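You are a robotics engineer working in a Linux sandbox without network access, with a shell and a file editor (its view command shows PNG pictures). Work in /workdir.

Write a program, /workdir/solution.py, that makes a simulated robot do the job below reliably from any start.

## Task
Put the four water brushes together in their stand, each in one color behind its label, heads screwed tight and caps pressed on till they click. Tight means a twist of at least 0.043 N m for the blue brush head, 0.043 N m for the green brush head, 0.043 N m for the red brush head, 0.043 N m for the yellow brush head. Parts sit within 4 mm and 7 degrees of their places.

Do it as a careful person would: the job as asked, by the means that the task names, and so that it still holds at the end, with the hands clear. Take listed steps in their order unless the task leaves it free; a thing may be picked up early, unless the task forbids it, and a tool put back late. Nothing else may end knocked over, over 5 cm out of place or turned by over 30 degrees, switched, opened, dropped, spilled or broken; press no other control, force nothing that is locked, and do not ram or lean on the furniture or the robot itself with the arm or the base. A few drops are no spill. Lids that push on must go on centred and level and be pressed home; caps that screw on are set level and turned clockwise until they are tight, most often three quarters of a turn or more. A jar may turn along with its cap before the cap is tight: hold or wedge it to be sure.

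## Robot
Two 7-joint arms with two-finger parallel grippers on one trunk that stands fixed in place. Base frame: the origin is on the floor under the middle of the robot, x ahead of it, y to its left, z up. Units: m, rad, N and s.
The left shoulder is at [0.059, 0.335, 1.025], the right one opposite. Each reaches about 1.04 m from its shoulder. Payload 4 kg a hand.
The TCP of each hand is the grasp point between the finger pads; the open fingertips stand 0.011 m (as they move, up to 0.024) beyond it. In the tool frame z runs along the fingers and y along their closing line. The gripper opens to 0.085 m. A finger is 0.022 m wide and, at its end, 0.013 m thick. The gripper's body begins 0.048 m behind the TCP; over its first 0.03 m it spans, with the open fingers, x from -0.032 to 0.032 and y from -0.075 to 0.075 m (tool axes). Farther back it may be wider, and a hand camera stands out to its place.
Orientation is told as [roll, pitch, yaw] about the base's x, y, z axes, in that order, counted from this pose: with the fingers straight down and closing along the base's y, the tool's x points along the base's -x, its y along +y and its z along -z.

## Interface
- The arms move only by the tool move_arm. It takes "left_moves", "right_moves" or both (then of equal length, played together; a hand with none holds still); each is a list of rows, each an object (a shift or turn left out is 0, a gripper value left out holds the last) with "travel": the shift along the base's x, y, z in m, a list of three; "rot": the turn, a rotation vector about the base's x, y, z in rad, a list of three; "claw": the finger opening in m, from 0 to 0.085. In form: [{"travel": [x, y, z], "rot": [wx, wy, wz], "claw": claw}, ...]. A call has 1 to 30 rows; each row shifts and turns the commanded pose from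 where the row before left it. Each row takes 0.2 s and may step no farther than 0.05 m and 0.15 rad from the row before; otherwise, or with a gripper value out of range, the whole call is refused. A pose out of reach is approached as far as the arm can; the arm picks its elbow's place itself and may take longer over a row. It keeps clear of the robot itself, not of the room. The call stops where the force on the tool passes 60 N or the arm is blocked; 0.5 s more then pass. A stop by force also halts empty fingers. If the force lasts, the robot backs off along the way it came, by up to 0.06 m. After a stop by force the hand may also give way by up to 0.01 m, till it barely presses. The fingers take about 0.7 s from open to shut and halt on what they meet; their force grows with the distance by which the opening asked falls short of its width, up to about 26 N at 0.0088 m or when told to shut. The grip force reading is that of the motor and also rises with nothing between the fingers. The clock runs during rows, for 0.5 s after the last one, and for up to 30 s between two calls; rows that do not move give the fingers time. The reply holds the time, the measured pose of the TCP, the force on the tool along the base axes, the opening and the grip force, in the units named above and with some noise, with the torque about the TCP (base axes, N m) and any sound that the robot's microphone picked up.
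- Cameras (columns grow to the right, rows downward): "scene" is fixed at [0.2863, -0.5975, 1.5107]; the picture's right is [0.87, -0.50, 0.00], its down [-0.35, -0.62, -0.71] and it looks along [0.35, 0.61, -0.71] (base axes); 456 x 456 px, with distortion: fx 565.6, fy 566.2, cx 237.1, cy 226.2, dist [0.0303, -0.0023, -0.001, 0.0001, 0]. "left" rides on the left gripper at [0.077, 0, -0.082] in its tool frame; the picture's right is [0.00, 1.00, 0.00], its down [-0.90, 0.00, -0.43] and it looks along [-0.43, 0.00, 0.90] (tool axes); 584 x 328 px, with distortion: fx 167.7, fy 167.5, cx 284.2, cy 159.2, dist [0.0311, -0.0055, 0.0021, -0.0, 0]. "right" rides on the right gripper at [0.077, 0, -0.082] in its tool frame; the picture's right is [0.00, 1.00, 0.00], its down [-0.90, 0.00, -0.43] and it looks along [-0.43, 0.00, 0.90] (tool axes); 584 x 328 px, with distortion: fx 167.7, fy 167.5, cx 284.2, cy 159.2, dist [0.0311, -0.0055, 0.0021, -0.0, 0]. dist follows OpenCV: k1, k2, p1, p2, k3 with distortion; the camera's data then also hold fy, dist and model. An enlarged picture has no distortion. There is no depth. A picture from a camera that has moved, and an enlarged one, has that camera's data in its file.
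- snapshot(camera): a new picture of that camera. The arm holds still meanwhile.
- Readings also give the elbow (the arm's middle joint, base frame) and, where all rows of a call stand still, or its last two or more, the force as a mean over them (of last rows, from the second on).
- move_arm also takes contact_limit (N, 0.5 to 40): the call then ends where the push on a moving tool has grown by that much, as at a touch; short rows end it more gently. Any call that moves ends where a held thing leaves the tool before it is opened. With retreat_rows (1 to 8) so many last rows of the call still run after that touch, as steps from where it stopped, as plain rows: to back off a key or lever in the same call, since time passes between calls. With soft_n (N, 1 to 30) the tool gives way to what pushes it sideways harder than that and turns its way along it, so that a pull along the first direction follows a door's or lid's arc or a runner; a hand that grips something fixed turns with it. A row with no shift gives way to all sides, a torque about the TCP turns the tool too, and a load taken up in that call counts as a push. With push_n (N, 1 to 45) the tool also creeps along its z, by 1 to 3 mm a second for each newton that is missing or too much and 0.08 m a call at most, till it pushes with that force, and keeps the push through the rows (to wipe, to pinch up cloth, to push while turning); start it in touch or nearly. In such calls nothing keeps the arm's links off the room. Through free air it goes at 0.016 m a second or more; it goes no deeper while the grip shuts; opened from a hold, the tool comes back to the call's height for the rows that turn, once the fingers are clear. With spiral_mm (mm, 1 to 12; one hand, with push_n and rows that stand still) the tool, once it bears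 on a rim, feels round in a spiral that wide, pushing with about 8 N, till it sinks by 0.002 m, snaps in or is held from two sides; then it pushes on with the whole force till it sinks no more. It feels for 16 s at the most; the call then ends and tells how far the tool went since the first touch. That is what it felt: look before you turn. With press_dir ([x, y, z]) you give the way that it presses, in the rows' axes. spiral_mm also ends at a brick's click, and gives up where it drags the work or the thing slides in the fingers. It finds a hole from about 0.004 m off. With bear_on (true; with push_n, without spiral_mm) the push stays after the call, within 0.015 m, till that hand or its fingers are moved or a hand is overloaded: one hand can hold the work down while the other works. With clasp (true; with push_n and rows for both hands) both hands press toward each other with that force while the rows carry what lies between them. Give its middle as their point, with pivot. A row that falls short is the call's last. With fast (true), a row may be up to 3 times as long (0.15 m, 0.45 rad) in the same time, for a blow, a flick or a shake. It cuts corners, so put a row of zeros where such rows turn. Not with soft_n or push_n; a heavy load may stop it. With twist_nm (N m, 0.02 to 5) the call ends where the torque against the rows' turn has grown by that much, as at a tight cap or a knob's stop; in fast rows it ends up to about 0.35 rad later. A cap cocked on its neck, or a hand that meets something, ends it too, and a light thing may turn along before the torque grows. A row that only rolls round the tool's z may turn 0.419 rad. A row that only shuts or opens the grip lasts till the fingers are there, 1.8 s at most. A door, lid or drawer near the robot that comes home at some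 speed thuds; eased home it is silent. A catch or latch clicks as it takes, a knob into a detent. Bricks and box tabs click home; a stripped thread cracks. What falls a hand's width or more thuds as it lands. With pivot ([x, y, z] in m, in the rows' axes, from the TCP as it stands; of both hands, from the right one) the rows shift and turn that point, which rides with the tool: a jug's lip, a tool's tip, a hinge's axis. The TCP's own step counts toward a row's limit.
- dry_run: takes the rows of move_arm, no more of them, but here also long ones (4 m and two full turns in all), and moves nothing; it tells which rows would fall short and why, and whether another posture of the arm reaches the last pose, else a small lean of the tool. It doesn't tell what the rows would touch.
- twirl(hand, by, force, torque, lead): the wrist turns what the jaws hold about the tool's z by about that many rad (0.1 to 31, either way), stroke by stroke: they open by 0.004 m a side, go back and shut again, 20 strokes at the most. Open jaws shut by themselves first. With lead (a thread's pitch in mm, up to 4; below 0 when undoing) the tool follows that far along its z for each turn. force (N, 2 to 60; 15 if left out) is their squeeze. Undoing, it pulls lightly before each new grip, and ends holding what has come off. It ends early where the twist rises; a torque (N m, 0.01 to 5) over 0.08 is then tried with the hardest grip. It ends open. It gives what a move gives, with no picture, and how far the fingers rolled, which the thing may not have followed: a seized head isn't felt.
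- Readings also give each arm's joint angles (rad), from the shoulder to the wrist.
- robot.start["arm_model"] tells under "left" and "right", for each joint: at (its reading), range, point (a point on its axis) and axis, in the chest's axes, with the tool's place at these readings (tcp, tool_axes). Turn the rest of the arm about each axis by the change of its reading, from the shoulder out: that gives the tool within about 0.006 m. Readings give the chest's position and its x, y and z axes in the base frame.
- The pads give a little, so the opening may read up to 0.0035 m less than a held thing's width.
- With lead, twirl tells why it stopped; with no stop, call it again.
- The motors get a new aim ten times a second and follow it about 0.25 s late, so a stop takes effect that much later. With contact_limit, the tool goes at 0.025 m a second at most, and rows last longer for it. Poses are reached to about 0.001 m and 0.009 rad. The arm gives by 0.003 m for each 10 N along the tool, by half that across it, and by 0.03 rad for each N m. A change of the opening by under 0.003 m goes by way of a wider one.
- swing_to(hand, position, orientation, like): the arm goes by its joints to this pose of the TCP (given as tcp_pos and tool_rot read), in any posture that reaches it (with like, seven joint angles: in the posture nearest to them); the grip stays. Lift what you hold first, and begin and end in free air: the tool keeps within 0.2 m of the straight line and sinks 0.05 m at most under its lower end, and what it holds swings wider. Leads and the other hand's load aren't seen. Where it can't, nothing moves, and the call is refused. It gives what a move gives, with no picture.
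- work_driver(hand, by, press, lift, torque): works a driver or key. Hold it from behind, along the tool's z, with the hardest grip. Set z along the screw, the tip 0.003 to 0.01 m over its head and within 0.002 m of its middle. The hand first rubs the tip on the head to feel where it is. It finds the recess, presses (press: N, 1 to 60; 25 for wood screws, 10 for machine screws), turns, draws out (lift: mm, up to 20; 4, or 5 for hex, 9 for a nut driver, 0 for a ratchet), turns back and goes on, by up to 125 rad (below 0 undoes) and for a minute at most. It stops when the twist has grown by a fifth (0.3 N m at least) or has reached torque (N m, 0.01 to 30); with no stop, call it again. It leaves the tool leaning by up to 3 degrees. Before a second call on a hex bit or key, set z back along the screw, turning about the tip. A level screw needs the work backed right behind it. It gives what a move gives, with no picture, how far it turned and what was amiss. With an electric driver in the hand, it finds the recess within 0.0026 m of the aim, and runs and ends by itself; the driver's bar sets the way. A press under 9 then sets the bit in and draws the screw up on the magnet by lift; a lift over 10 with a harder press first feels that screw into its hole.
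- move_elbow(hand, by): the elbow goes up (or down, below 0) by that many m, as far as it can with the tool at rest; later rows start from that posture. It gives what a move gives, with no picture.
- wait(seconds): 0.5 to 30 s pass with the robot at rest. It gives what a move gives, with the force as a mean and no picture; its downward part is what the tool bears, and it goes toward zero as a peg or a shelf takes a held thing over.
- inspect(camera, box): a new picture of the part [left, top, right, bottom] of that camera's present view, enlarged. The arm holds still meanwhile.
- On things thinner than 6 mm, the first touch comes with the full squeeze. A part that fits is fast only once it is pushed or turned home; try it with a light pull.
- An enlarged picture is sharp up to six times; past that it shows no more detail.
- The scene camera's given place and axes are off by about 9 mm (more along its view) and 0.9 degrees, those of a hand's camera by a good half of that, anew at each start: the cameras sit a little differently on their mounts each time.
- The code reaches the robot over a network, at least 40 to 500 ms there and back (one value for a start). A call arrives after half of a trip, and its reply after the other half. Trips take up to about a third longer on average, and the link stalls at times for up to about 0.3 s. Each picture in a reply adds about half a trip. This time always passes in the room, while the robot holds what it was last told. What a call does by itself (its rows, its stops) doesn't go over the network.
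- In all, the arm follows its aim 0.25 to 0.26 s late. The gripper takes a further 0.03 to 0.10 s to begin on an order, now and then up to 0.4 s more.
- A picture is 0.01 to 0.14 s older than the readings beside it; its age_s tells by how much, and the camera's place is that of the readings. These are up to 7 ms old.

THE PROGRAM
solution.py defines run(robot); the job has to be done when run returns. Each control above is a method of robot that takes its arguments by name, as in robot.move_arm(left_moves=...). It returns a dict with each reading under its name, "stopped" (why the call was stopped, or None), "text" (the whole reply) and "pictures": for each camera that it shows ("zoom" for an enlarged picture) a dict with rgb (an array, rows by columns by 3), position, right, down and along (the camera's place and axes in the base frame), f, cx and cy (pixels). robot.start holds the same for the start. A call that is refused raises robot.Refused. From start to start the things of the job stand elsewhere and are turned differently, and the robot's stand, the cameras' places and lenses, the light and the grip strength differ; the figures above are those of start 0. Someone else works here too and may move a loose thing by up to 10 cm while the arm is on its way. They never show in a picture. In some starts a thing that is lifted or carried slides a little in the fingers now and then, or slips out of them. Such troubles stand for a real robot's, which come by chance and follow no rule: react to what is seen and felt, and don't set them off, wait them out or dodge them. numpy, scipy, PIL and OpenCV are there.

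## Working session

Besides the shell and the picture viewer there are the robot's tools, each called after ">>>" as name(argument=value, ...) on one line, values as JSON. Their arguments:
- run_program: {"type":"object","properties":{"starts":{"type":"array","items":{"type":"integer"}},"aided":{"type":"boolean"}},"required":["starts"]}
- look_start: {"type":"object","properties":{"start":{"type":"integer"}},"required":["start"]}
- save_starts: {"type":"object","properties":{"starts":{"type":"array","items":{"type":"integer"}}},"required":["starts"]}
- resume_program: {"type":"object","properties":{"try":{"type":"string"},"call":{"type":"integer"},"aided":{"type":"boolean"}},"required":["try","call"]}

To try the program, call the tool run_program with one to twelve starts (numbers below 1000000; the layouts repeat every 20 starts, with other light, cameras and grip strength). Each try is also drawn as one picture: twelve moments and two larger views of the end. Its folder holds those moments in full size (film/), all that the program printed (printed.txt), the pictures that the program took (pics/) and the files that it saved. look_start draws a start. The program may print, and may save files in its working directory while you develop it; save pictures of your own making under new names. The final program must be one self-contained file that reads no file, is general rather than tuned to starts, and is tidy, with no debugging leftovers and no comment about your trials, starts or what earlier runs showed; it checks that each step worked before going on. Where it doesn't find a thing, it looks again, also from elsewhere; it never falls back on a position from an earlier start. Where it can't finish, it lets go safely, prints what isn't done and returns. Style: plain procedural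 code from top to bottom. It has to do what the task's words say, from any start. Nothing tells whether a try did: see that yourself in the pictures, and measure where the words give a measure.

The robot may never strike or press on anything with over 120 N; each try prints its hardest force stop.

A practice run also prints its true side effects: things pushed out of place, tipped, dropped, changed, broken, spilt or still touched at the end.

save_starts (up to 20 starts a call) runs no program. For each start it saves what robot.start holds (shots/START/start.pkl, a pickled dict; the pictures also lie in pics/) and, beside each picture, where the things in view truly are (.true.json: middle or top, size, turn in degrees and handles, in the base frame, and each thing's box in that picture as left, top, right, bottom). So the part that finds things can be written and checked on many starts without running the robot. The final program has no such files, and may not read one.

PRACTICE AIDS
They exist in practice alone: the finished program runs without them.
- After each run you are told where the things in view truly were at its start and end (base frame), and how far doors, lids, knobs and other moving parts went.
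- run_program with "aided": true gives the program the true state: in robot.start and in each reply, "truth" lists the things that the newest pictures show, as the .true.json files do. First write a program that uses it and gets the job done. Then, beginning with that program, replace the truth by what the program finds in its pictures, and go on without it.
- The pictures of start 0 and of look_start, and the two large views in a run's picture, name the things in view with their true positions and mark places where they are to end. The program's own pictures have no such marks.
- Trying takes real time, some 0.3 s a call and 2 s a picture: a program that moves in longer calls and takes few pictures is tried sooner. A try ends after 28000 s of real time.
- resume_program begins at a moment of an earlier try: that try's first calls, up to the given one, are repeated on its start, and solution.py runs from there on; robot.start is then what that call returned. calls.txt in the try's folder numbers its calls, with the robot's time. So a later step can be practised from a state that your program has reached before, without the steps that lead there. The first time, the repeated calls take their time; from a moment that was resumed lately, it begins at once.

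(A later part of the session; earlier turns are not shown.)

```bash
cd /workdir && cat src/d_task.py
```

```text
# ---------------------------------------------------------------- finding the parts

def side_bearing(hand):
    return 180 - 48 * SIDE[hand]


def hand_near(point):
    return "left" if point[1] > SCENE["stand"][0][1] else "right"


def middle_of(part):
    return place(part["pose"], COLOUR_MIDDLE[part["kind"]] * UP)


def fit_part(view, kind, colour, pose):
    """Fits a standing or lying part, and sets it onto the table, a board or the stand if it is about that high."""
    pieces = body(kind)
    middle = place(pose, COLOUR_MIDDLE[kind] * UP)
    ray, spin = unit(middle - eye(view)[0]), 10 * UP * (pose[1][2, 2] < 0.5)
    pose = fit_pose([(view, colour, pieces)], pose, [3 * MM * AHEAD, 3 * MM * ACROSS, 15 * MM * ray], spin,
                    4 * MM, middle)
    foot = place(pose, pieces[0][1])[:, 2].min() - SCENE["table"]
    level = min((0, BOARD, RESTS if kind == "barrel" else 0, STAND_HEIGHT), key=lambda height: abs(height - foot))
    if abs(level - foot) < 4 * MM:
        pose = shifted(pose, ray * (level - foot) / ray[2])
        pose = fit_pose([(view, colour, pieces)], pose, [MM * AHEAD, MM * ACROSS], spin / 4, MM)
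        foot = BOARD if level == RESTS else level
    score = agreement(view, colour, pieces, pose)
    rank = score + 0.2 * (agreement(view, colour, pieces, pose, 2) if kind == "head" else score)
    return {"kind": kind, "colour": colour, "pose": pose, "floor": SCENE["table"] + foot, "score": score, "rank": rank}


def explain_patch(view, colour, middle, bearing, image):
    """The part, standing or lying, that explains a patch of colour best."""
    painted = view["paint"][colour] > 0.5
    rotations = [np.eye(3)] + [turn(UP, bearing + 90 + extra) @ turn(AHEAD, 90) for extra in range(0, 360, 30)]
    guesses = [(kind, (middle - COLOUR_MIDDLE[kind] * rotation[:, 2], rotation))
               for kind in KINDS[STACKED[colour]:] for rotation in rotations]

    def overlap(guess):
        covered = draw(view, body(guess[0]), guess[1]) == 1
        return (covered & painted).sum() / (covered | image).sum()

    likely = sorted(guesses, key=overlap)[-5:]
    return max((fit_part(view, kind, colour, pose) for kind, pose in likely), key=lambda part: part["rank"])


def spot_parts(view):
    """Notes the loose parts that a picture shows."""
    found = []
    for colour in COLOURS:
        for middle, length, bearing, image in blobs(view, colour, SCENE["table"] + 0.022, 5 * MM):
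            taken = place(SCENE["stand"], [(SCENE["slots"][colour], y, 0.001) for y in (LABEL_Y, HOLE_Y)])
            if STACKED[colour] < 3 and 0.014 < length < 0.13 and not mask_at(image, project(view, taken)).any():
                found.append(explain_patch(view, colour, middle, bearing, image))
    for part in sorted(found, key=lambda part: part["rank"]):
        if part["score"] > 0.55:
            LOOSE[part["kind"], part["colour"]] = part


def make_room(hand, point):
    if np.linalg.norm((tool_pose(OTHER[hand])[0] - point)[:2]) < 0.22:
        park(OTHER[hand])


def survey(hand, point, bearing=180):
    """Looks over the table around a point."""
    point = np.array([*point[:2], SCENE["table"] + BOARD])
    make_room(hand, point)
    look(hand, point, bearing, 58, 0.3)
    spot_parts(picture(hand, [point + 0.17 * direction(around) for around in range(0, 360, 45)], 0.0))


def find_part(name, attempt):
    """Looks closely at a loose part, and searches the table where it is not in its place."""
    stand = SCENE["stand"][0]
    elsewhere = [stand + (x, y, 0) for x, y in ((0, -0.3), (0, 0.3), (-0.06, 0), (0, -0.5), (0, 0.5))]
    for search in range(len(elsewhere) + 2):
        places = [SCENE["last seen"].get(name, stand)] + elsewhere
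        if search:
            survey(hand_near(places[search - 1]), places[search - 1], 180 + 40 * wrap(attempt, 3))
        if name in LOOSE:
            point = SCENE["last seen"][name] = middle_of(LOOSE[name])
            hand = hand_near(point) if attempt % 4 < 3 else OTHER[hand_near(point)]
            make_room(hand, point)
            look(hand, point, 180 + 50 * wrap(attempt, 3), 50, 0.17)
            view = picture(hand, [point], LENGTH[name[0]] / 2 + 0.02)
            del LOOSE[name]
            spot_parts(view)
            if name in LOOSE:
                return hand, view
    raise Setback("it is not to be seen")


# ---------------------------------------------------------------- choosing a grip and picking up

def holding(kind, yaw, tilt):
    """The tool's pose in the frame of a part that it holds with the lower end free."""
    rotation = attitude(yaw, tilt)
    tool = (-0.015 * rotation[:, 2], rotation)
    return shifted(tool, (FREE_END[kind] - lowest(tool, hand_boxes(WIDTH[kind])[:2])) * UP)


def tool_for(point, grip, yaw):
    """The tool's pose in which the part in it is upright with its bottom at the point."""
    rotation = turn(UP, yaw - yaw_of(grip[1].T)) @ grip[1].T
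    return point - rotation @ grip[0], rotation


def yaws_at_stand(hand, kind, colour, grip):
    """The longest clockwise run of yaws in which the hand can put a part into its place."""
    boxes, balls = hand_boxes(WIDTH[kind] + GAP), obstacles(colour)
    row = azimuth(SCENE["stand"][1][:, 0])
    runs = [[]]
    for yaw in row + np.arange(450, -270, -180 if kind == "barrel" else -10):
        before, home, over = (tool_for(socket(colour, SEAT[kind] + height)[0], grip, angle)
                              for angle, height in ((yaw + 10 * (kind != "barrel"), 0), (yaw, 0), (yaw, WITHDRAWAL)))
        if (in_reach(hand, before, home, over) and lowest(home, boxes) > SCENE["table"] + 0.012
                and clearance(home, boxes, balls) > 3 * MM):
            runs[-1].append(yaw)
        if not runs[-1] or runs[-1][-1] != yaw or kind == "barrel":
            runs.append([])
    run = max(runs, key=len)
    spare = max(0, len(run) - 20 if kind == "head" else len(run) - 1)
    return run[spare // 2:len(run) - (spare + 1) // 2]


def placing_cost(hand, kind, colour, tilt):
    """How awkward it is to put a part into its place with this tilt of the tool."""
    grip = inverse(holding(kind, 90, tilt))
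    yaws = yaws_at_stand(hand, kind, colour, grip)
    if not yaws:
        return np.inf
    pitch = posture(hand, tool_for(socket(colour, SEAT[kind])[0], grip, yaws[0]))[4]
    short_stroke = 20 / len(yaws) if kind == "head" and abs(tilt) < 40 else 6 * (kind == "head")
    return max(0, 25 - pitch) / 15 + min(short_stroke, 6) + abs(tilt) / 25


def peg_risk(view, part, tool):
    """From 0 to 1: how much it looks as if a peg stood where the fingers go."""
    if part["kind"] == "barrel" or lowest(tool, hand_boxes(0.03)) > part["floor"] + 0.016:
        return 0.0
    tips = place(tool, 0.02 * UP)
    ground = (np.array([*tips[:2], part["floor"]]), turn(UP, yaw_of(tool[1])))
    spots = [[(x, side * y, z) for z in (0.004, 0.007, 0.01)]
             for x in np.linspace(-0.013, 0.013, 11) for y in np.linspace(0.008, 0.03, 9) for side in (-1, 1)]
    suspect = np.where(draw(view, body(part["kind"]), part["pose"]) % 3 > 0, 0.2, view["wood"])
    return mask_at(suspect, project(view, place(ground, spots)).reshape(-1, 2)).reshape(-1, 3).min(axis=1).max()


def choose_grip(hand, part, view):
    """The best tool pose to pick up a part, with the part's pose in the tool."""
    kind, colour, standing = part["kind"], part["colour"], part["pose"][1][2, 2] > 0.5
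    boxes, balls = hand_boxes(WIDTH[kind] + GAP), obstacles((kind, colour))
    now = posture(hand, tool_pose(hand))
    best = (np.inf, None, None)
    for tilt in sorted(TILTS, key=abs):
        placing = None
        for yaw in range(0, 360, 10) if standing and kind != "barrel" else (90, 270):
            square = compose(part["pose"], holding(kind, yaw, tilt))
            square = shifted(square, max(0, part["floor"] + 1.5 * MM - lowest(square, hand_boxes(WIDTH[kind])[:2])) * UP)
            if square[1][2, 2] > -0.65 or lowest(square, boxes[4:]) < part["floor"] + 0.014:
                continue
            placing = placing_cost(hand, kind, colour, tilt) if placing is None else placing
            for skew in (0,) if standing else (0, 20, -20):
                pads = place(square, 0.015 * UP)
                tool = (pads + turn(UP, skew) @ (square[0] - pads), turn(UP, skew) @ square[1])
                if placing > best[0] or not in_reach(hand, tool, shifted(tool, WITHDRAWAL * UP)):
                    continue
                room, joints = clearance(tool, boxes, balls), posture(hand, tool)
                failures = sum(np.linalg.norm(tool[0] - old[0]) < 0.02 and abs(tool[1][:, 1] @ old[1][:, 1]) > 0.9
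                               for old in SCENE["failed grips"])
                cost = (placing + max(0, 0.008 - room) / 0.002 + 5 * peg_risk(view, part, tool) + abs(skew) / 8
                        + max(0, 25 - joints[4]) / 15 + abs(joints - now).max() / 300 + 2 * failures)
                if room > -0.004 and cost < best[0]:
                    best = (cost, tool, compose(inverse(square), part["pose"]))
    if best[1] is None:
        raise Setback(f"the {hand} hand finds no grip on it")
    return best[1:]


def close_on(hand, part, tool):
    """Comes down around a part from above and shuts the fingers on it."""
    if not move_to(hand, shifted(tool, MM * UP), 0.01, may_stop=True, contact_limit=4)["stopped"]:
        settle(hand, tool, 0.7 * MM)
        set_opening(hand, 0.0)
        if -4 * MM < READINGS[hand + "_width"] - WIDTH[part["kind"]] < 2 * MM:
            LOAD[hand] = part
            return
    SCENE["failed grips"].append(tool)
    let_go(hand, part["kind"])
    raise Setback("the fingers did not get hold of it")


def let_go(hand, kind):
    set_opening(hand, WIDTH[kind] + GAP)
    move_by(hand, WITHDRAWAL * UP, 0.02)


def hover_over(hand, kind, tool):
    set_opening(hand, WIDTH[kind] + GAP)
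    if not travel(hand, shifted(tool, WITHDRAWAL * UP)):
        raise Setback(f"the {hand} hand finds no way to it")


def fetch(name, attempt):
    """Finds a loose part and lifts it; tells with which hand."""
    hand, view = find_part(name, attempt)
    part = LOOSE[name]
    tool, grip = choose_grip(hand, part, view)
    hover_over(hand, part["kind"], tool)
    view = picture(hand, [middle_of(part)], LENGTH[part["kind"]] / 2 + 0.01)
    if view["paint"][part["colour"]][draw(view, body(part["kind"]), part["pose"]) == 1].sum() < 0:
        raise Setback("it has been moved")
    close_on(hand, dict(part, grip=grip, taken=tool), tool)
    del LOOSE[name]
    move_by(hand, 0.03 * UP, 0.01)
    return hand


def give_back(hand):
    """Sets the part in a hand down where it was taken from."""
    part = LOAD[hand]
    tool = compose(part["pose"], inverse(part["grip"]))
    if not travel(hand, shifted(tool, 0.03 * UP)):
        raise Setback(f"the {hand} hand finds no way back")
    move_to(hand, tool, 0.005, may_stop=True, contact_limit=3)
    let_go(hand, part["kind"])
    LOOSE[part["kind"], part["colour"]] = part


# ---------------------------------------------------------------- watching the stand

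def locate(views, kind, colour):
    """The pose of a part in the stand, and how well the views show it."""
    pieces = body(kind, 36 * MM * (kind == "barrel"))
    jobs = [(view, colour, pieces) for view in views]
    poses = [fit_pose(jobs, socket(colour, SEAT[kind] + height), np.diag([0.7, 0.7, 3]) * MM, np.eye(3)[:2], 3 * MM,
                      socket(colour)[0]) for height in (0, 7 * MM, 14 * MM)]
    return max(((pose, min(agreement(view, colour, pieces, pose) for view in views)) for pose in poses),
               key=lambda fitted: fitted[1])


def take_stock(view, colour):
    """Counts the parts in a colour's hole; those that are missing or stand too high are not done."""
    STACKED[colour] = home = 0
    for count, kind in reversed(list(enumerate(KINDS, 1))):
        pose, score = locate([view], kind, colour)
        if score > 0.45:
            STACKED[colour] = count
            home = count - (pose[0][2] > socket(colour, SEAT[kind] + 1.8 * MM)[0][2])
            break
    DONE.difference_update((kind, colour) for kind in KINDS[home:])


def stack_picture(hand, colour, top):
    """A picture of a colour's hole up to this height, with the labels near it."""
    labels = [(slot, LABEL_Y, 0) for slot in SLOTS if abs(slot - SCENE["slots"][colour]) < 0.07]
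    return picture(hand, np.vstack([place(SCENE["stand"], labels), socket(colour, top)[0]]), 0.016)


def check_stack(hand, colour, aside=0):
    """Looks at a colour's hole from the side and takes stock; finds the stand anew if it is not in its place."""
    for _ in range(3):
        top = SEAT[KINDS[min(STACKED[colour], 2)]] + LENGTH[KINDS[min(STACKED[colour], 2)]]
        look(hand, socket(colour, top / 2 + 0.015)[0], side_bearing(hand) + aside, 30, 0.2, 20)
        view = stack_picture(hand, colour, top)
        if fit_stand([view], 6 * MM):
            take_stock(view, colour)
            return view
        find_stand(hand)
    raise Setback("the labels are not to be made out")


def watch(hand, kind, colour, grip, yaws):
    """Brings the other hand's camera to where it sees a part between this hand's fingers."""
    mouth, watcher = socket(colour, MOUTH[kind] + HOVER)[0], OTHER[hand]
    bearing = side_bearing(watcher) + np.clip(wrap(yaws[0] + 45 - side_bearing(watcher), 90), -25, 25)
    reserved = [tool_for(socket(colour, height)[0], grip, yaw) for yaw in yaws[::3] + yaws[-1:]
                for height in (SEAT[kind], SEAT[kind] + WITHDRAWAL)]
    look(watcher, mouth, bearing, 16, 0.19, 15, reserved)


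# ---------------------------------------------------------------- putting a part in its place

def measure_grip(hand, view):
    """Finds how the part lies between the pads, where it may have slid."""
    part, tool = LOAD[hand], tool_pose(hand)
    pieces = body(part["kind"])
    pose = fit_pose([(view, part["colour"], pieces)], compose(tool, part["grip"]), (tool[1] * [3, 0.2, 3]).T * MM,
                    6 * tool[1][:, 1], 5 * MM, place(tool, 0.015 * UP))
    if agreement(view, part["colour"], pieces, pose) < 0.35:
        raise Setback("it is not to be made out between the fingers")
    part["grip"] = compose(inverse(tool), pose)


def aim(hand, first_view):
    """Brings the part in the hand just over its place; gives that point and the yaws to work in."""
    part = LOAD[hand]
    kind, colour = part["kind"], part["colour"]
    for _ in range(3):
        yaws = yaws_at_stand(hand, kind, colour, part["grip"])
        if not yaws:
            give_back(hand)
            raise Setback("it lies badly in the fingers")
        watch(hand, kind, colour, part["grip"], yaws)
        if not travel(hand, tool_for(socket(colour, MOUTH[kind] + HOVER)[0], part["grip"], yaws[0])):
            raise Setback(f"the {hand} hand finds no way to the stand")
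        views = [first_view, stack_picture(OTHER[hand], colour, MOUTH[kind] + HOVER + 0.025)]
        if not fit_stand(views, 2 * MM):
            raise Setback("the stand has shifted")
        expected = place(tool_pose(hand), part["grip"][0])
        measure_grip(hand, views[1])
        if np.linalg.norm(place(tool_pose(hand), part["grip"][0]) - expected) < 3 * MM:
            break
    mouth = socket(colour, MOUTH[kind])[0]
    if kind != "barrel":
        below = KINDS[KINDS.index(kind) - 1]
        pose, score = locate(views, below, colour)
        if score < 0.4:
            raise Setback(f"the {below} is not to be made out")
        mouth = place(pose, (MOUTH[kind] - SEAT[below]) * UP)
    move_to(hand, tool_for(mouth + 3 * MM * UP, part["grip"], yaws[0]), 0.01, may_stop=True, contact_limit=4)
    settle(hand, tool_for(mouth + 2 * MM * UP, part["grip"], yaws[0]), 0.4 * MM, 8)
    return mouth, yaws


def held_bottom(hand):
    return place(tool_pose(hand), LOAD[hand]["grip"][0])


def press(hand, force, rows, **options):
    return play(hand, [{}] * rows, may_stop=True, push_n=force, press_dir=[0, 0, -1], **options)


def enter(hand, mouth):
    """Lowers the part in the hand until it is caught in its place, or else lifts it again."""
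    kind = LOAD[hand]["kind"]
    if kind == "head":
        press(hand, 4, 5)
    else:
        move_by(hand, (SEAT[kind] - MOUTH[kind] + 4 * MM) * UP, 0.004, may_stop=True, contact_limit=4)
    if mouth[2] - held_bottom(hand)[2] < CAUGHT[kind]:
        press(hand, 8, 2, spiral_mm=3)
    if mouth[2] - held_bottom(hand)[2] < CAUGHT[kind]:
        move_by(hand, (mouth[2] + HOVER - held_bottom(hand)[2]) * UP, 0.01)
        raise Setback("it did not go into its place")


def take_hold(hand, kind, colour, first_view):
    """Grips a part that is in its place but not yet home; gives the yaws to work in."""
    tilt = min(TILTS, key=lambda tilt: placing_cost(hand, kind, colour, tilt))
    grip = inverse(holding(kind, 90, tilt))
    yaws = yaws_at_stand(hand, kind, colour, grip)
    if not yaws:
        raise Setback(f"the {hand} hand does not reach it")
    watch(hand, kind, colour, grip, yaws)
    views = [first_view, stack_picture(OTHER[hand], colour, SEAT[kind] + LENGTH[kind])]
    fit_stand(views, 2 * MM)
    pose = locate(views, kind, colour)[0]
    tool = tool_for(pose[0], grip, yaws[0])
    hover_over(hand, kind, tool)
    close_on(hand, {"kind": kind, "colour": colour, "grip": grip}, tool)
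    return yaws


def swivel(hand, centre, degrees, step, **options):
    """Turns the tool about the vertical through a point; tells whether that was stopped."""
    count = int(abs(degrees) / step) + 1
    rows = [{"rot": [0, 0, np.radians(degrees) / count]}] * count
    return play(hand, rows, may_stop=True, pivot=(centre - tool_pose(hand)[0]).tolist(), **options)["stopped"]


def twist(hand, centre, count):
    """The mean torque on the tool about the vertical through a point."""
    replies = [call("wait", seconds=0.5) for _ in range(count)]
    arm = tool_pose(hand)[0] - centre
    return np.mean([reply[hand + "_wrist_torque"][2] + np.cross(arm, reply[hand + "_mean force"])[2]
                    for reply in replies])


def snug(hand):
    """Turns the head on in small steps; gives the torque that it then holds."""
    centre = held_bottom(hand)
    for _ in range(8):
        swivel(hand, centre, -3, 3)
        if twist(hand, centre, 2) > 2.3 * TIGHT and (torque := twist(hand, centre, 5)) > 2.1 * TIGHT:
            return torque
    return twist(hand, centre, 6)


def screw(hand, yaws):
    """Turns the head clockwise, stroke by stroke, until it is tight."""
    part, stroke = LOAD[hand], yaws[0] - yaws[-1]
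    centre, tilt = held_bottom(hand), arccos(-tool_pose(hand)[1][2, 2])
    start = tool_for(centre, part["grip"], yaws[0])
    if stroke < 30 or tilt > 45:
        raise Setback("it needs another grip to be turned")
    for _ in range(int(2000 / stroke) + 1):
        stopped = swivel(hand, held_bottom(hand), -stroke, 8.4, twist_nm=2 * TIGHT, push_n=2.5, press_dir=[0, 0, -1])
        torque = snug(hand) if stopped else 0
        set_opening(hand, WIDTH["head"] + GAP)
        if stopped and torque - twist(hand, centre, 6) > 1.6 * TIGHT:
            return
        back = (yaws[0] - yaw_of(tool_pose(hand)[1]) + 90) % 360 - 90
        swivel(hand, centre, back, 22, fast=True)
        settle(hand, start, 0.8 * MM)
        set_opening(hand, 0.0)
        LOAD[hand] = part
    raise Setback("it does not get tight")


def press_home(hand):
    """Presses a barrel to the floor of its hole, or a cap on until it clicks."""
    part = LOAD[hand]
    for force in (5,) if part["kind"] == "barrel" else (7, 12, 18):
        if any(sound in press(hand, force, 7)["text"] for sound in ("snap", "click")):
            return
    if held_bottom(hand)[2] > socket(part["colour"], SEAT[part["kind"]] + 1.5 * MM)[0][2]:
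        raise Setback("it does not go home")


def mount(kind, colour, attempt):
    """Puts a part into its place, fastens it, and looks whether it is home."""
    name, level = (kind, colour), KINDS.index(kind)
    known = middle_of(LOOSE[name]) if name in LOOSE else SCENE["last seen"].get(name, SCENE["stand"][0])
    hand = next((side for side in SIDE if LOAD[side]), hand_near(known))
    view = check_stack(hand, colour, 15 * wrap(attempt, 3))
    if STACKED[colour] < level:
        raise Setback("the part under it is missing")
    if STACKED[colour] == level:
        if LOAD[hand] is None and fetch(name, attempt) != hand:
            hand = OTHER[hand]
            view = check_stack(hand, colour)
        mouth, yaws = aim(hand, view)
        enter(hand, mouth)
        STACKED[colour] += 1
    else:
        yaws = take_hold(hand, kind, colour, view)
    try:
        if kind == "head":
            screw(hand, yaws)
        else:
            press_home(hand)
    finally:
        let_go(hand, kind)
    DONE.add(name)
    view = stack_picture(OTHER[hand], colour, SEAT[kind] + LENGTH[kind])
    if fit_stand([view], 6 * MM):
        take_stock(view, colour)
    if name not in DONE:
        raise Setback("it does not look home")


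# ---------------------------------------------------------------- the whole job

def begin(robot):
    ROBOT["link"] = robot
    READINGS.update(robot.start)
    SCENE.update({"table": 0.76, "last seen": {}, "failed grips": []})
    STACKED.update(dict.fromkeys(COLOURS, 0))
    for hand in SIDE:
        shoulder = robot.start["arm_model"][hand]["point"][1]
        ROBOT[hand + " shoulder"] = robot.start["chest position"] + shoulder @ np.array(robot.start["chest axes"])
        MOUNT[hand], LOAD[hand] = np.zeros(7), None


def get_bearings():
    """Finds the stand, calibrates both cameras on its labels and looks over the parts on either side."""
    park("right")
    find_stand("left")
    for hand in SIDE:
        calibrate(hand)
        survey(hand, SCENE["stand"][0] + 0.3 * SIDE[hand] * ACROSS)


def complete(kind, colour):
    """Tries to get one part home, and leaves the hands empty."""
    below = [(lower, colour) for lower in KINDS[:KINDS.index(kind)]]
    for attempt in range(8):
        if (kind, colour) not in DONE and DONE.issuperset(below):
            try:
                mount(kind, colour, attempt)
            except Setback as setback:
                print(f"{colour} {kind}: {setback}")
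    for hand in SIDE:
        if LOAD[hand] is not None:
            give_back(hand)


def run(robot):
    begin(robot)
    get_bearings()
    order = sorted(COLOURS, key=lambda colour: -socket(colour)[0][1])
    for kind, colour in itertools.product(KINDS, order):
        complete(kind, colour)
    for hand in SIDE:
        park(hand)
    missing = [f"{colour} {kind}" for kind in KINDS for colour in COLOURS if (kind, colour) not in DONE]
    print("Not done: " + ", ".join(missing) if missing else "All four brushes are together.")
```

```bash
cd /workdir && cat src/dev.py; cat lg.sh; cat off.py; cat plan_test.py
```

```text
# ======================= dev harness (not in the final program)
import pickle, time, traceback, copy
np.set_printoptions(precision=4,suppress=True,linewidth=220)
TRUTH={}; DEV={'n':0,'calls':0}; LOG=open('log.txt','w')
_print=print
def print(*a,**k):
    _print('[%6.1f]'%READINGS.get('time',0),*a,**k); _print('[%6.1f]'%READINGS.get('time',0),'>>',*a,file=LOG,flush=True)
def log(*a): _print('[%6.1f]'%READINGS.get('time',0),*a,file=LOG,flush=True)
_call=call
def call(control,**kw):
    DEV['calls']+=1
    try: r=_call(control,**kw)
    except Setback as e: log(DEV['calls'],control,'RAISED',e,READINGS.get('stopped')); raise
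    for t in r.get('truth',[]) or []: TRUTH[t['name']]=t
    h='left' if 'left_moves' in kw or kw.get('hand')=='left' else 'right' if 'right_moves' in kw or kw.get('hand')=='right' else DEV.get('h','right')
    DEV['h']=h
    extra=[l for l in r.get('text','').split('\n') if not l.startswith(('left_','right_','chest','time','stopped in')) and 'joints allow' not in l]
    opts={k:(np.round(v,4).tolist() if k=='pivot' else v) for k,v in kw.items() if not k.endswith('_moves')}
    who=[f.name for f in traceback.extract_stack()[:-1] if f.name not in('call','play','move_to','move_by','<genexpr>','<listcomp>','g')][-2:]
    if control in('dry_run','inspect'):
        if control=='inspect' or 'fall short' in r['text']: log(DEV['calls'],control,who,h,opts,str(extra)[:400] if control=='dry_run' else '')
    else:
        p,R=tool_pose(h)
        log(DEV['calls'],control,who,h,len(kw.get(h+'_moves',[])),opts,'p',p,'yaw %.0f tilt %.0f'%(yaw_of(R),np.degrees(np.arcsin(-R[2,0]))),'F',r[h+'_wrist_force'],'M',r[h+'_wrist_torque'],'w',r[h+'_width'],'j',np.round(r[h+'_joint angles'],1).tolist(),('STOP '+r['stopped'][:150]) if r['stopped'] else '',str(extra)[:300] if extra else '')
    return r
_make_view=make_view
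def make_view(hand,shot,hands):
    v=_make_view(hand,shot,hands); DEV['n']+=1; v['id']=DEV['n']
    who=[f.name for f in traceback.extract_stack()[:-1] if f.name not in('picture','stack_picture','<genexpr>','<listcomp>','g')][-1]
    name='v%03d_%s_%s'%(DEV['n'],who,hand); log('   VIEW',name)
    d=dict(hand=hand,shot={k:x for k,x in shot.items() if k!='rgb'},hands=hands,truth=dict(TRUTH),tools={h:tool_pose(h) for h in SIDE},
           state=dict(MOUNT=MOUNT,SCENE=SCENE,LOOSE=LOOSE,STACKED=STACKED,LOAD=LOAD,DONE=DONE),time=READINGS['time'],calls=DEV['calls'])
    pickle.dump(d,open(name+'.pkl','wb')); cv2.imwrite(name+'.png',shot['rgb'][...,::-1])
    return v
def _hook(name,after):
    f=globals()[name]
    def g(*a,**k):
        t=time.process_time(); r=f(*a,**k)
        try: log('   #',name,'(%.1fs)'%(time.process_time()-t),after(r,*a,**k))
        except Exception as e: log('   # hook error',name,repr(e))
        return r
    g.__name__=name; globals()[name]=g
def _mm(v): return (1000*np.asarray(v)).round(1).tolist()
def _tru(kind,colour):
    t=TRUTH.get(f'{colour} brush {kind}'); return t and (t['centre'],t['foot_top_z'],t['tilt'],t['yaw'])
def _lean(p): return np.degrees(p[1][:2,2]).round(1).tolist()
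def _parts(r,view):
    return ''.join('\n        %s %s mid %s axis %s floor %.1f score %.2f true %s'%(k,c,_mm(place(p['pose'],LENGTH[k]/2*UP)),p['pose'][1][:,2].round(2).tolist(),1000*(p['floor']-SCENE['table']),p['score'],_tru(k,c)) for (k,c),p in LOOSE.items() if not p.get('logged') and not p.update(logged=1))
_hook('spot_parts',_parts)
_hook('fit_stand',lambda r,views,reach:(r,[round(stand_agreement(v),2) for v in views],_mm(SCENE['stand'][0]),round(azimuth(SCENE['stand'][1][:,0]),2),TRUTH.get('water brush stand',{}).get('centre'),TRUTH.get('water brush stand',{}).get('yaw')))
_hook('calibrate',lambda r,h:(h,_mm(MOUNT[h]),_mm(SCENE['stand'][0]),round(azimuth(SCENE['stand'][1][:,0]),2),SCENE['slots']))
_hook('locate',lambda r,views,kind,colour:(kind,colour,len(views),'rel',_mm(place(inverse(socket(colour,SEAT[kind])),place(r[0],(.03*UP if kind=='barrel' else 0*UP)))-(.03*UP if kind=='barrel' else 0)),'lean',_lean(r[0]),'score %.2f'%r[1]))
_hook('choose_grip',lambda r,h,part,view:(h,_mm(r[0][0]),round(yaw_of(r[0][1])),'tilt',round(np.degrees(np.arcsin(-r[0][1][2,0]))),'peg',peg_risk(view,part,r[0]),'room',_mm(clearance(r[0],hand_boxes(WIDTH[part['kind']]+GAP),obstacles((part['kind'],part['colour']))))))
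_mg=measure_grip
def measure_grip(hand,view):
    part=LOAD[hand]; g=part['grip']
    try: _mg(hand,view)
    finally:
        n=part['grip']; pose=compose(tool_pose(hand),n)
        log('   # measure_grip',part['kind'],part['colour'],'shift',_mm(n[0]-g[0]),'turn %.1f'%np.degrees(rotvec(n[1]@g[1].T)[1]),'score %.2f'%agreement(view,part['colour'],body(part['kind']),pose),'bottom',_mm(pose[0]),'true',_tru(part['kind'],part['colour']))
_hook('aim',lambda r,h,v:('mouth',_mm(r[0]),'bottom-mouth',_mm(held_bottom(h)-r[0]),'yaws',round(r[1][0]),round(r[1][-1])))
_hook('enter',lambda r,h,mouth:_mm(held_bottom(h)-mouth))
_hook('press',lambda r,h,*a,**k:_mm(held_bottom(h)-socket(LOAD[h]['colour'],SEAT[LOAD[h]['kind']])[0]))
_hook('swivel',lambda r,h,*a,**k:LOAD[h] and _mm(held_bottom(h)-socket(LOAD[h]['colour'],SEAT['head'])[0]))
_hook('twist',lambda r,h,c,n:(round(r,3),n))
_mount=mount
def mount(kind,colour,attempt):
    log('=== MOUNT',kind,colour,attempt); _mount(kind,colour,attempt); log('=== OK',kind,colour,_tru(kind,colour))
_run=run
def run(robot):
    for t in robot.start.get('truth',[]) or []: TRUTH[t['name']]=t
    try: _run(robot)
    finally: log('cpu',time.process_time())
#!/bin/bash
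# lg.sh run [pattern] : the notes of a run's log
grep -v "move_arm\|swing_to \[\| wait \|inspect" runs/$1/log.txt | cut -c1-${W:-200}
import sys,pickle,glob,numpy as np,cv2,os,copy
sys.path.insert(0,'/workdir')
import solution as S
from scipy.spatial.transform import Rotation as Rot
np.set_printoptions(precision=3,suppress=True,linewidth=220)
def load(f,state=True):
    d=pickle.load(open(f[:-4]+'.pkl','rb')); sh=dict(d['shot']); sh['rgb']=cv2.imread(f[:-4]+'.png')[...,::-1].copy()
    if state:
        for k,x in d['state'].items():
            t=getattr(S,k,{}); t.clear(); (t.extend if isinstance(t,list) else t.update)(x)
    for h,(p,R) in d['tools'].items(): S.READINGS[h+'_tcp_pos']=p; S.READINGS[h+'_tool_rot']=Rot.from_matrix(R@S.attitude(0,0).T).as_euler('xyz')
    v=S.make_view(d['hand'],sh,d['hands']); v['d']=d; v['rgb']=sh['rgb']; v['name']=f
    return v
def overlay(v,items,gamma=.7,scale=1):
    im=(255*(v['rgb']/255.)**gamma).astype(np.uint8); im=cv2.resize(im,None,fx=scale,fy=scale,interpolation=cv2.INTER_CUBIC)
    for pieces,pose,col in items:
        P=[(c,S.place(pose,p)) for c,p in pieces]; px=[S.project(v,p) for _,p in P]; m=S.draw(v,pieces,pose)
        for w in (1,2):
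            b,n=S.outline(m,px,w)
            for q in b@np.vstack(px):
                x,y=((q+.5)*scale-.5).round().astype(int); im[y:y+1,x:x+1]=col
    return im
def save(ims,cols,f='/workdir/v/a.png'):
    H=max(i.shape[0] for i in ims); W=max(i.shape[1] for i in ims); M=np.zeros((H*((len(ims)+cols-1)//cols),W*cols,3),np.uint8)
    for k,i in enumerate(ims): M[k//cols*H:k//cols*H+i.shape[0],k%cols*W:k%cols*W+i.shape[1]]=i
    cv2.imwrite(f,M[...,::-1])
import sys,json,glob,time; sys.path.insert(0,'/workdir')
import solution as S, numpy as np
np.set_printoptions(precision=3,suppress=True,linewidth=200)
S.ROBOT['left shoulder']=np.array([.0609,.3353,1.025]); S.ROBOT['right shoulder']=np.array([.0583,-.3351,1.025])
S.peg_risk=lambda *a:0
def setup(s):
    T={}
    for f in glob.glob(f'/workdir/shots/{s}/pics/*.true.json'):
        for t in json.load(open(f))['things']: T[t['name']]=t
    st=T['water brush stand']; c=np.array([*st['centre'][:2],.802])
    S.SCENE.update({'table':.76,'stand':(c,S.turn(S.UP,st['yaw'])),'slots':dict(zip(S.COLOURS,S.SLOTS)),'failed grips':[]})
    leaflet = [(0.13 + 0.5 * z, y, z - .042) for y in np.linspace(-0.2, 0.2, 15) for z in np.linspace(0, 0.26, 10)]
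    S.SCENE['leaflet']=S.balls_at(c+leaflet,.03); S.STACKED.update(dict.fromkeys(S.COLOURS,0)); S.LOOSE.clear()
    for k in S.KINDS:
        for col in S.COLOURS:
            t=T.get(f'{col} brush {k}')
            if not t: continue
            if k=='barrel': R=S.turn(S.UP,0)@S.turn(S.AHEAD,90); p=np.array([*t['centre'][:2],.7825])-.045*R[:,2]
            else: R=np.eye(3); p=np.array([*t['centre'][:2],.768])
            S.LOOSE[k,col]=dict(kind=k,colour=col,pose=(p,R),floor=.768)
    for h in S.SIDE:
        S.READINGS[h+'_tcp_pos']=[.46,.38*S.SIDE[h],.98]; S.READINGS[h+'_tool_rot']=[0,0,2.1*S.SIDE[h]]; S.READINGS[h+'_width']=.03; S.LOAD[h]=None
if __name__=='__main__':
  for s in map(int,sys.argv[1:]):
    setup(s); out=[]; t0=time.time()
    order=sorted(S.COLOURS,key=lambda c:-S.socket(c)[0][1])
    for k in S.KINDS:
        for col in order:
            h='left' if k=='barrel' else 'right'
            if (k,col) in S.LOOSE:
                try:
                    tool,grip=S.choose_grip(h,S.LOOSE[k,col],None); y=S.yaws_at_stand(h,k,col,grip)
                    t=S.tool_for(S.socket(col,S.SEAT[k])[0],grip,y[0]); tl=np.degrees(np.arctan2(-t[1][2,0],-t[1][2,2]))
                    out.append('%s%.0f/%d'%(k[0],tl,len(y)) +('(j6 %.0f)'%S.posture(h,t)[4] if S.posture(h,t)[4]<25 else ''))
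                except S.Setback as e: out.append(k[0]+'FAIL')
                del S.LOOSE[k,col]
            else: out.append('-')
            S.STACKED[col]+=1
    print(s,' '.join(out),'%.0fs'%(time.time()-t0))
```

```bash
cd /workdir && ls runs runs/014* | head -80; ls shots/0 shots/0/pics; cat cal2.py
```

```text
runs:
002_start1
003_start4
004_start4
005_start4
006_start4
007_start4
008_start4
009_start4
010_start4
011_start4
012_start4
012_start5
012_start7
013_start4
014_start4
014_start5

runs/014_start4:
calls.txt
film
film.png
log.txt
pics
printed.txt
solution.py
v001_find_stand_left.pkl
v001_find_stand_left.png
v002_calibration_views_left.pkl
v002_calibration_views_left.png
v003_calibration_views_left.pkl
v003_calibration_views_left.png
v004_calibration_views_left.pkl
v004_calibration_views_left.png
v005_calibration_views_left.pkl
v005_calibration_views_left.png
v006_calibration_views_left.pkl
v006_calibration_views_left.png
v007_survey_left.pkl
v007_survey_left.png
v008_calibration_views_right.pkl
v008_calibration_views_right.png
v009_calibration_views_right.pkl
v009_calibration_views_right.png
v010_calibration_views_right.pkl
v010_calibration_views_right.png
v011_calibration_views_right.pkl
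v011_calibration_views_right.png
v012_calibration_views_right.pkl
v012_calibration_views_right.png
v013_survey_right.pkl
v013_survey_right.png
v014_check_stack_left.pkl
v014_check_stack_left.png
v015_find_part_left.pkl
v015_find_part_left.png
v016_fetch_left.pkl
v016_fetch_left.png
v017_check_stack_left.pkl
v017_check_stack_left.png
v018_check_stack_left.pkl
v018_check_stack_left.png
v019_check_stack_left.pkl
v019_check_stack_left.png
v020_check_stack_left.pkl
v020_check_stack_left.png
v021_check_stack_left.pkl
v021_check_stack_left.png
v022_check_stack_left.pkl
v022_check_stack_left.png
v023_find_part_left.pkl
v023_find_part_left.png
v024_fetch_left.pkl
v024_fetch_left.png
v025_check_stack_left.pkl
v025_check_stack_left.png
v026_check_stack_left.pkl
v026_check_stack_left.png
v027_check_stack_left.pkl
v027_check_stack_left.png
shots/0:
pics
start.pkl

shots/0/pics:
000_left.json
000_left.png
000_left.true.json
000_right.json
000_right.png
000_right.true.json
000_scene.json
000_scene.png
000_scene.true.json
from off import *
def cal(run,hand,told=False,fsig=.006,zfix=None,skew=False,show=True):
    fs=sorted(glob.glob(f'runs/{run}/v*_calibration_views_{hand}.png'))[:5]
    V=[load(f) for f in fs]; st=S.SCENE['stand']; T=V[0]['d']['truth']['water brush stand']
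    d=np.array([v['told'][0]-v['d']['shot']['position'] for v in V])
    if told:
        for v in V: v['told']=(np.array(v['d']['shot']['position'])+(d.mean(0) if skew else 0),v['told'][1])
    if zfix: st=(np.array([*st[0][:2],zfix]),st[1])
    S.MOUNT[hand]=np.zeros(7)
    def arrange(u): return (st[0]+u[:3]*[.01,.01,0 if zfix else .005],S.turn(S.UP,3*u[3])@st[1]), u[4:]*[.005,.005,.005,.008,.008,.008,fsig]
    jobs=[(v,c,S.label_body(c)) for v in V for c in S.COLOURS]
    S.SCENE['stand'],S.MOUNT[hand]=S.fit(jobs,arrange,11,.009); st=S.SCENE['stand']
    res=[]
    for v in V:
        p=S.fit_pose([(v,c,S.label_body(c)) for c in S.COLOURS],st,.002*np.eye(3),2*S.UP,.002); res.append([*(1000*(p[0]-st[0])),S.azimuth(p[1][:,0])-S.azimuth(st[1][:,0])])
    print(run,hand,len(V),'told' if told else 'tcp ','mount',(1000*S.MOUNT[hand]).round(1),'err',(1000*(st[0]-[*T['centre'][:2],.802])).round(1),round(S.azimuth(st[1][:,0])-T['yaw'],2),'rms',np.sqrt((np.array(res)**2).mean(0)).round(2))
    if show: print((1000*d).round(1).tolist(),[ (round(S.yaw_of(v['d']['tools'][hand][1])),round(np.degrees(np.arcsin(-v['d']['tools'][hand][1][2,0]))),v['d']['shot'].get('age_s')) for v in V])
    return V
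if __name__=='__main__':
  for run in ('014_start4','014_start5'):
    for h in S.SIDE:
        cal(run,h); cal(run,h,True,show=False); cal(run,h,True,skew=True,show=False); cal(run,h,fsig=0,show=False); cal(run,h,zfix=.802,show=False)
```

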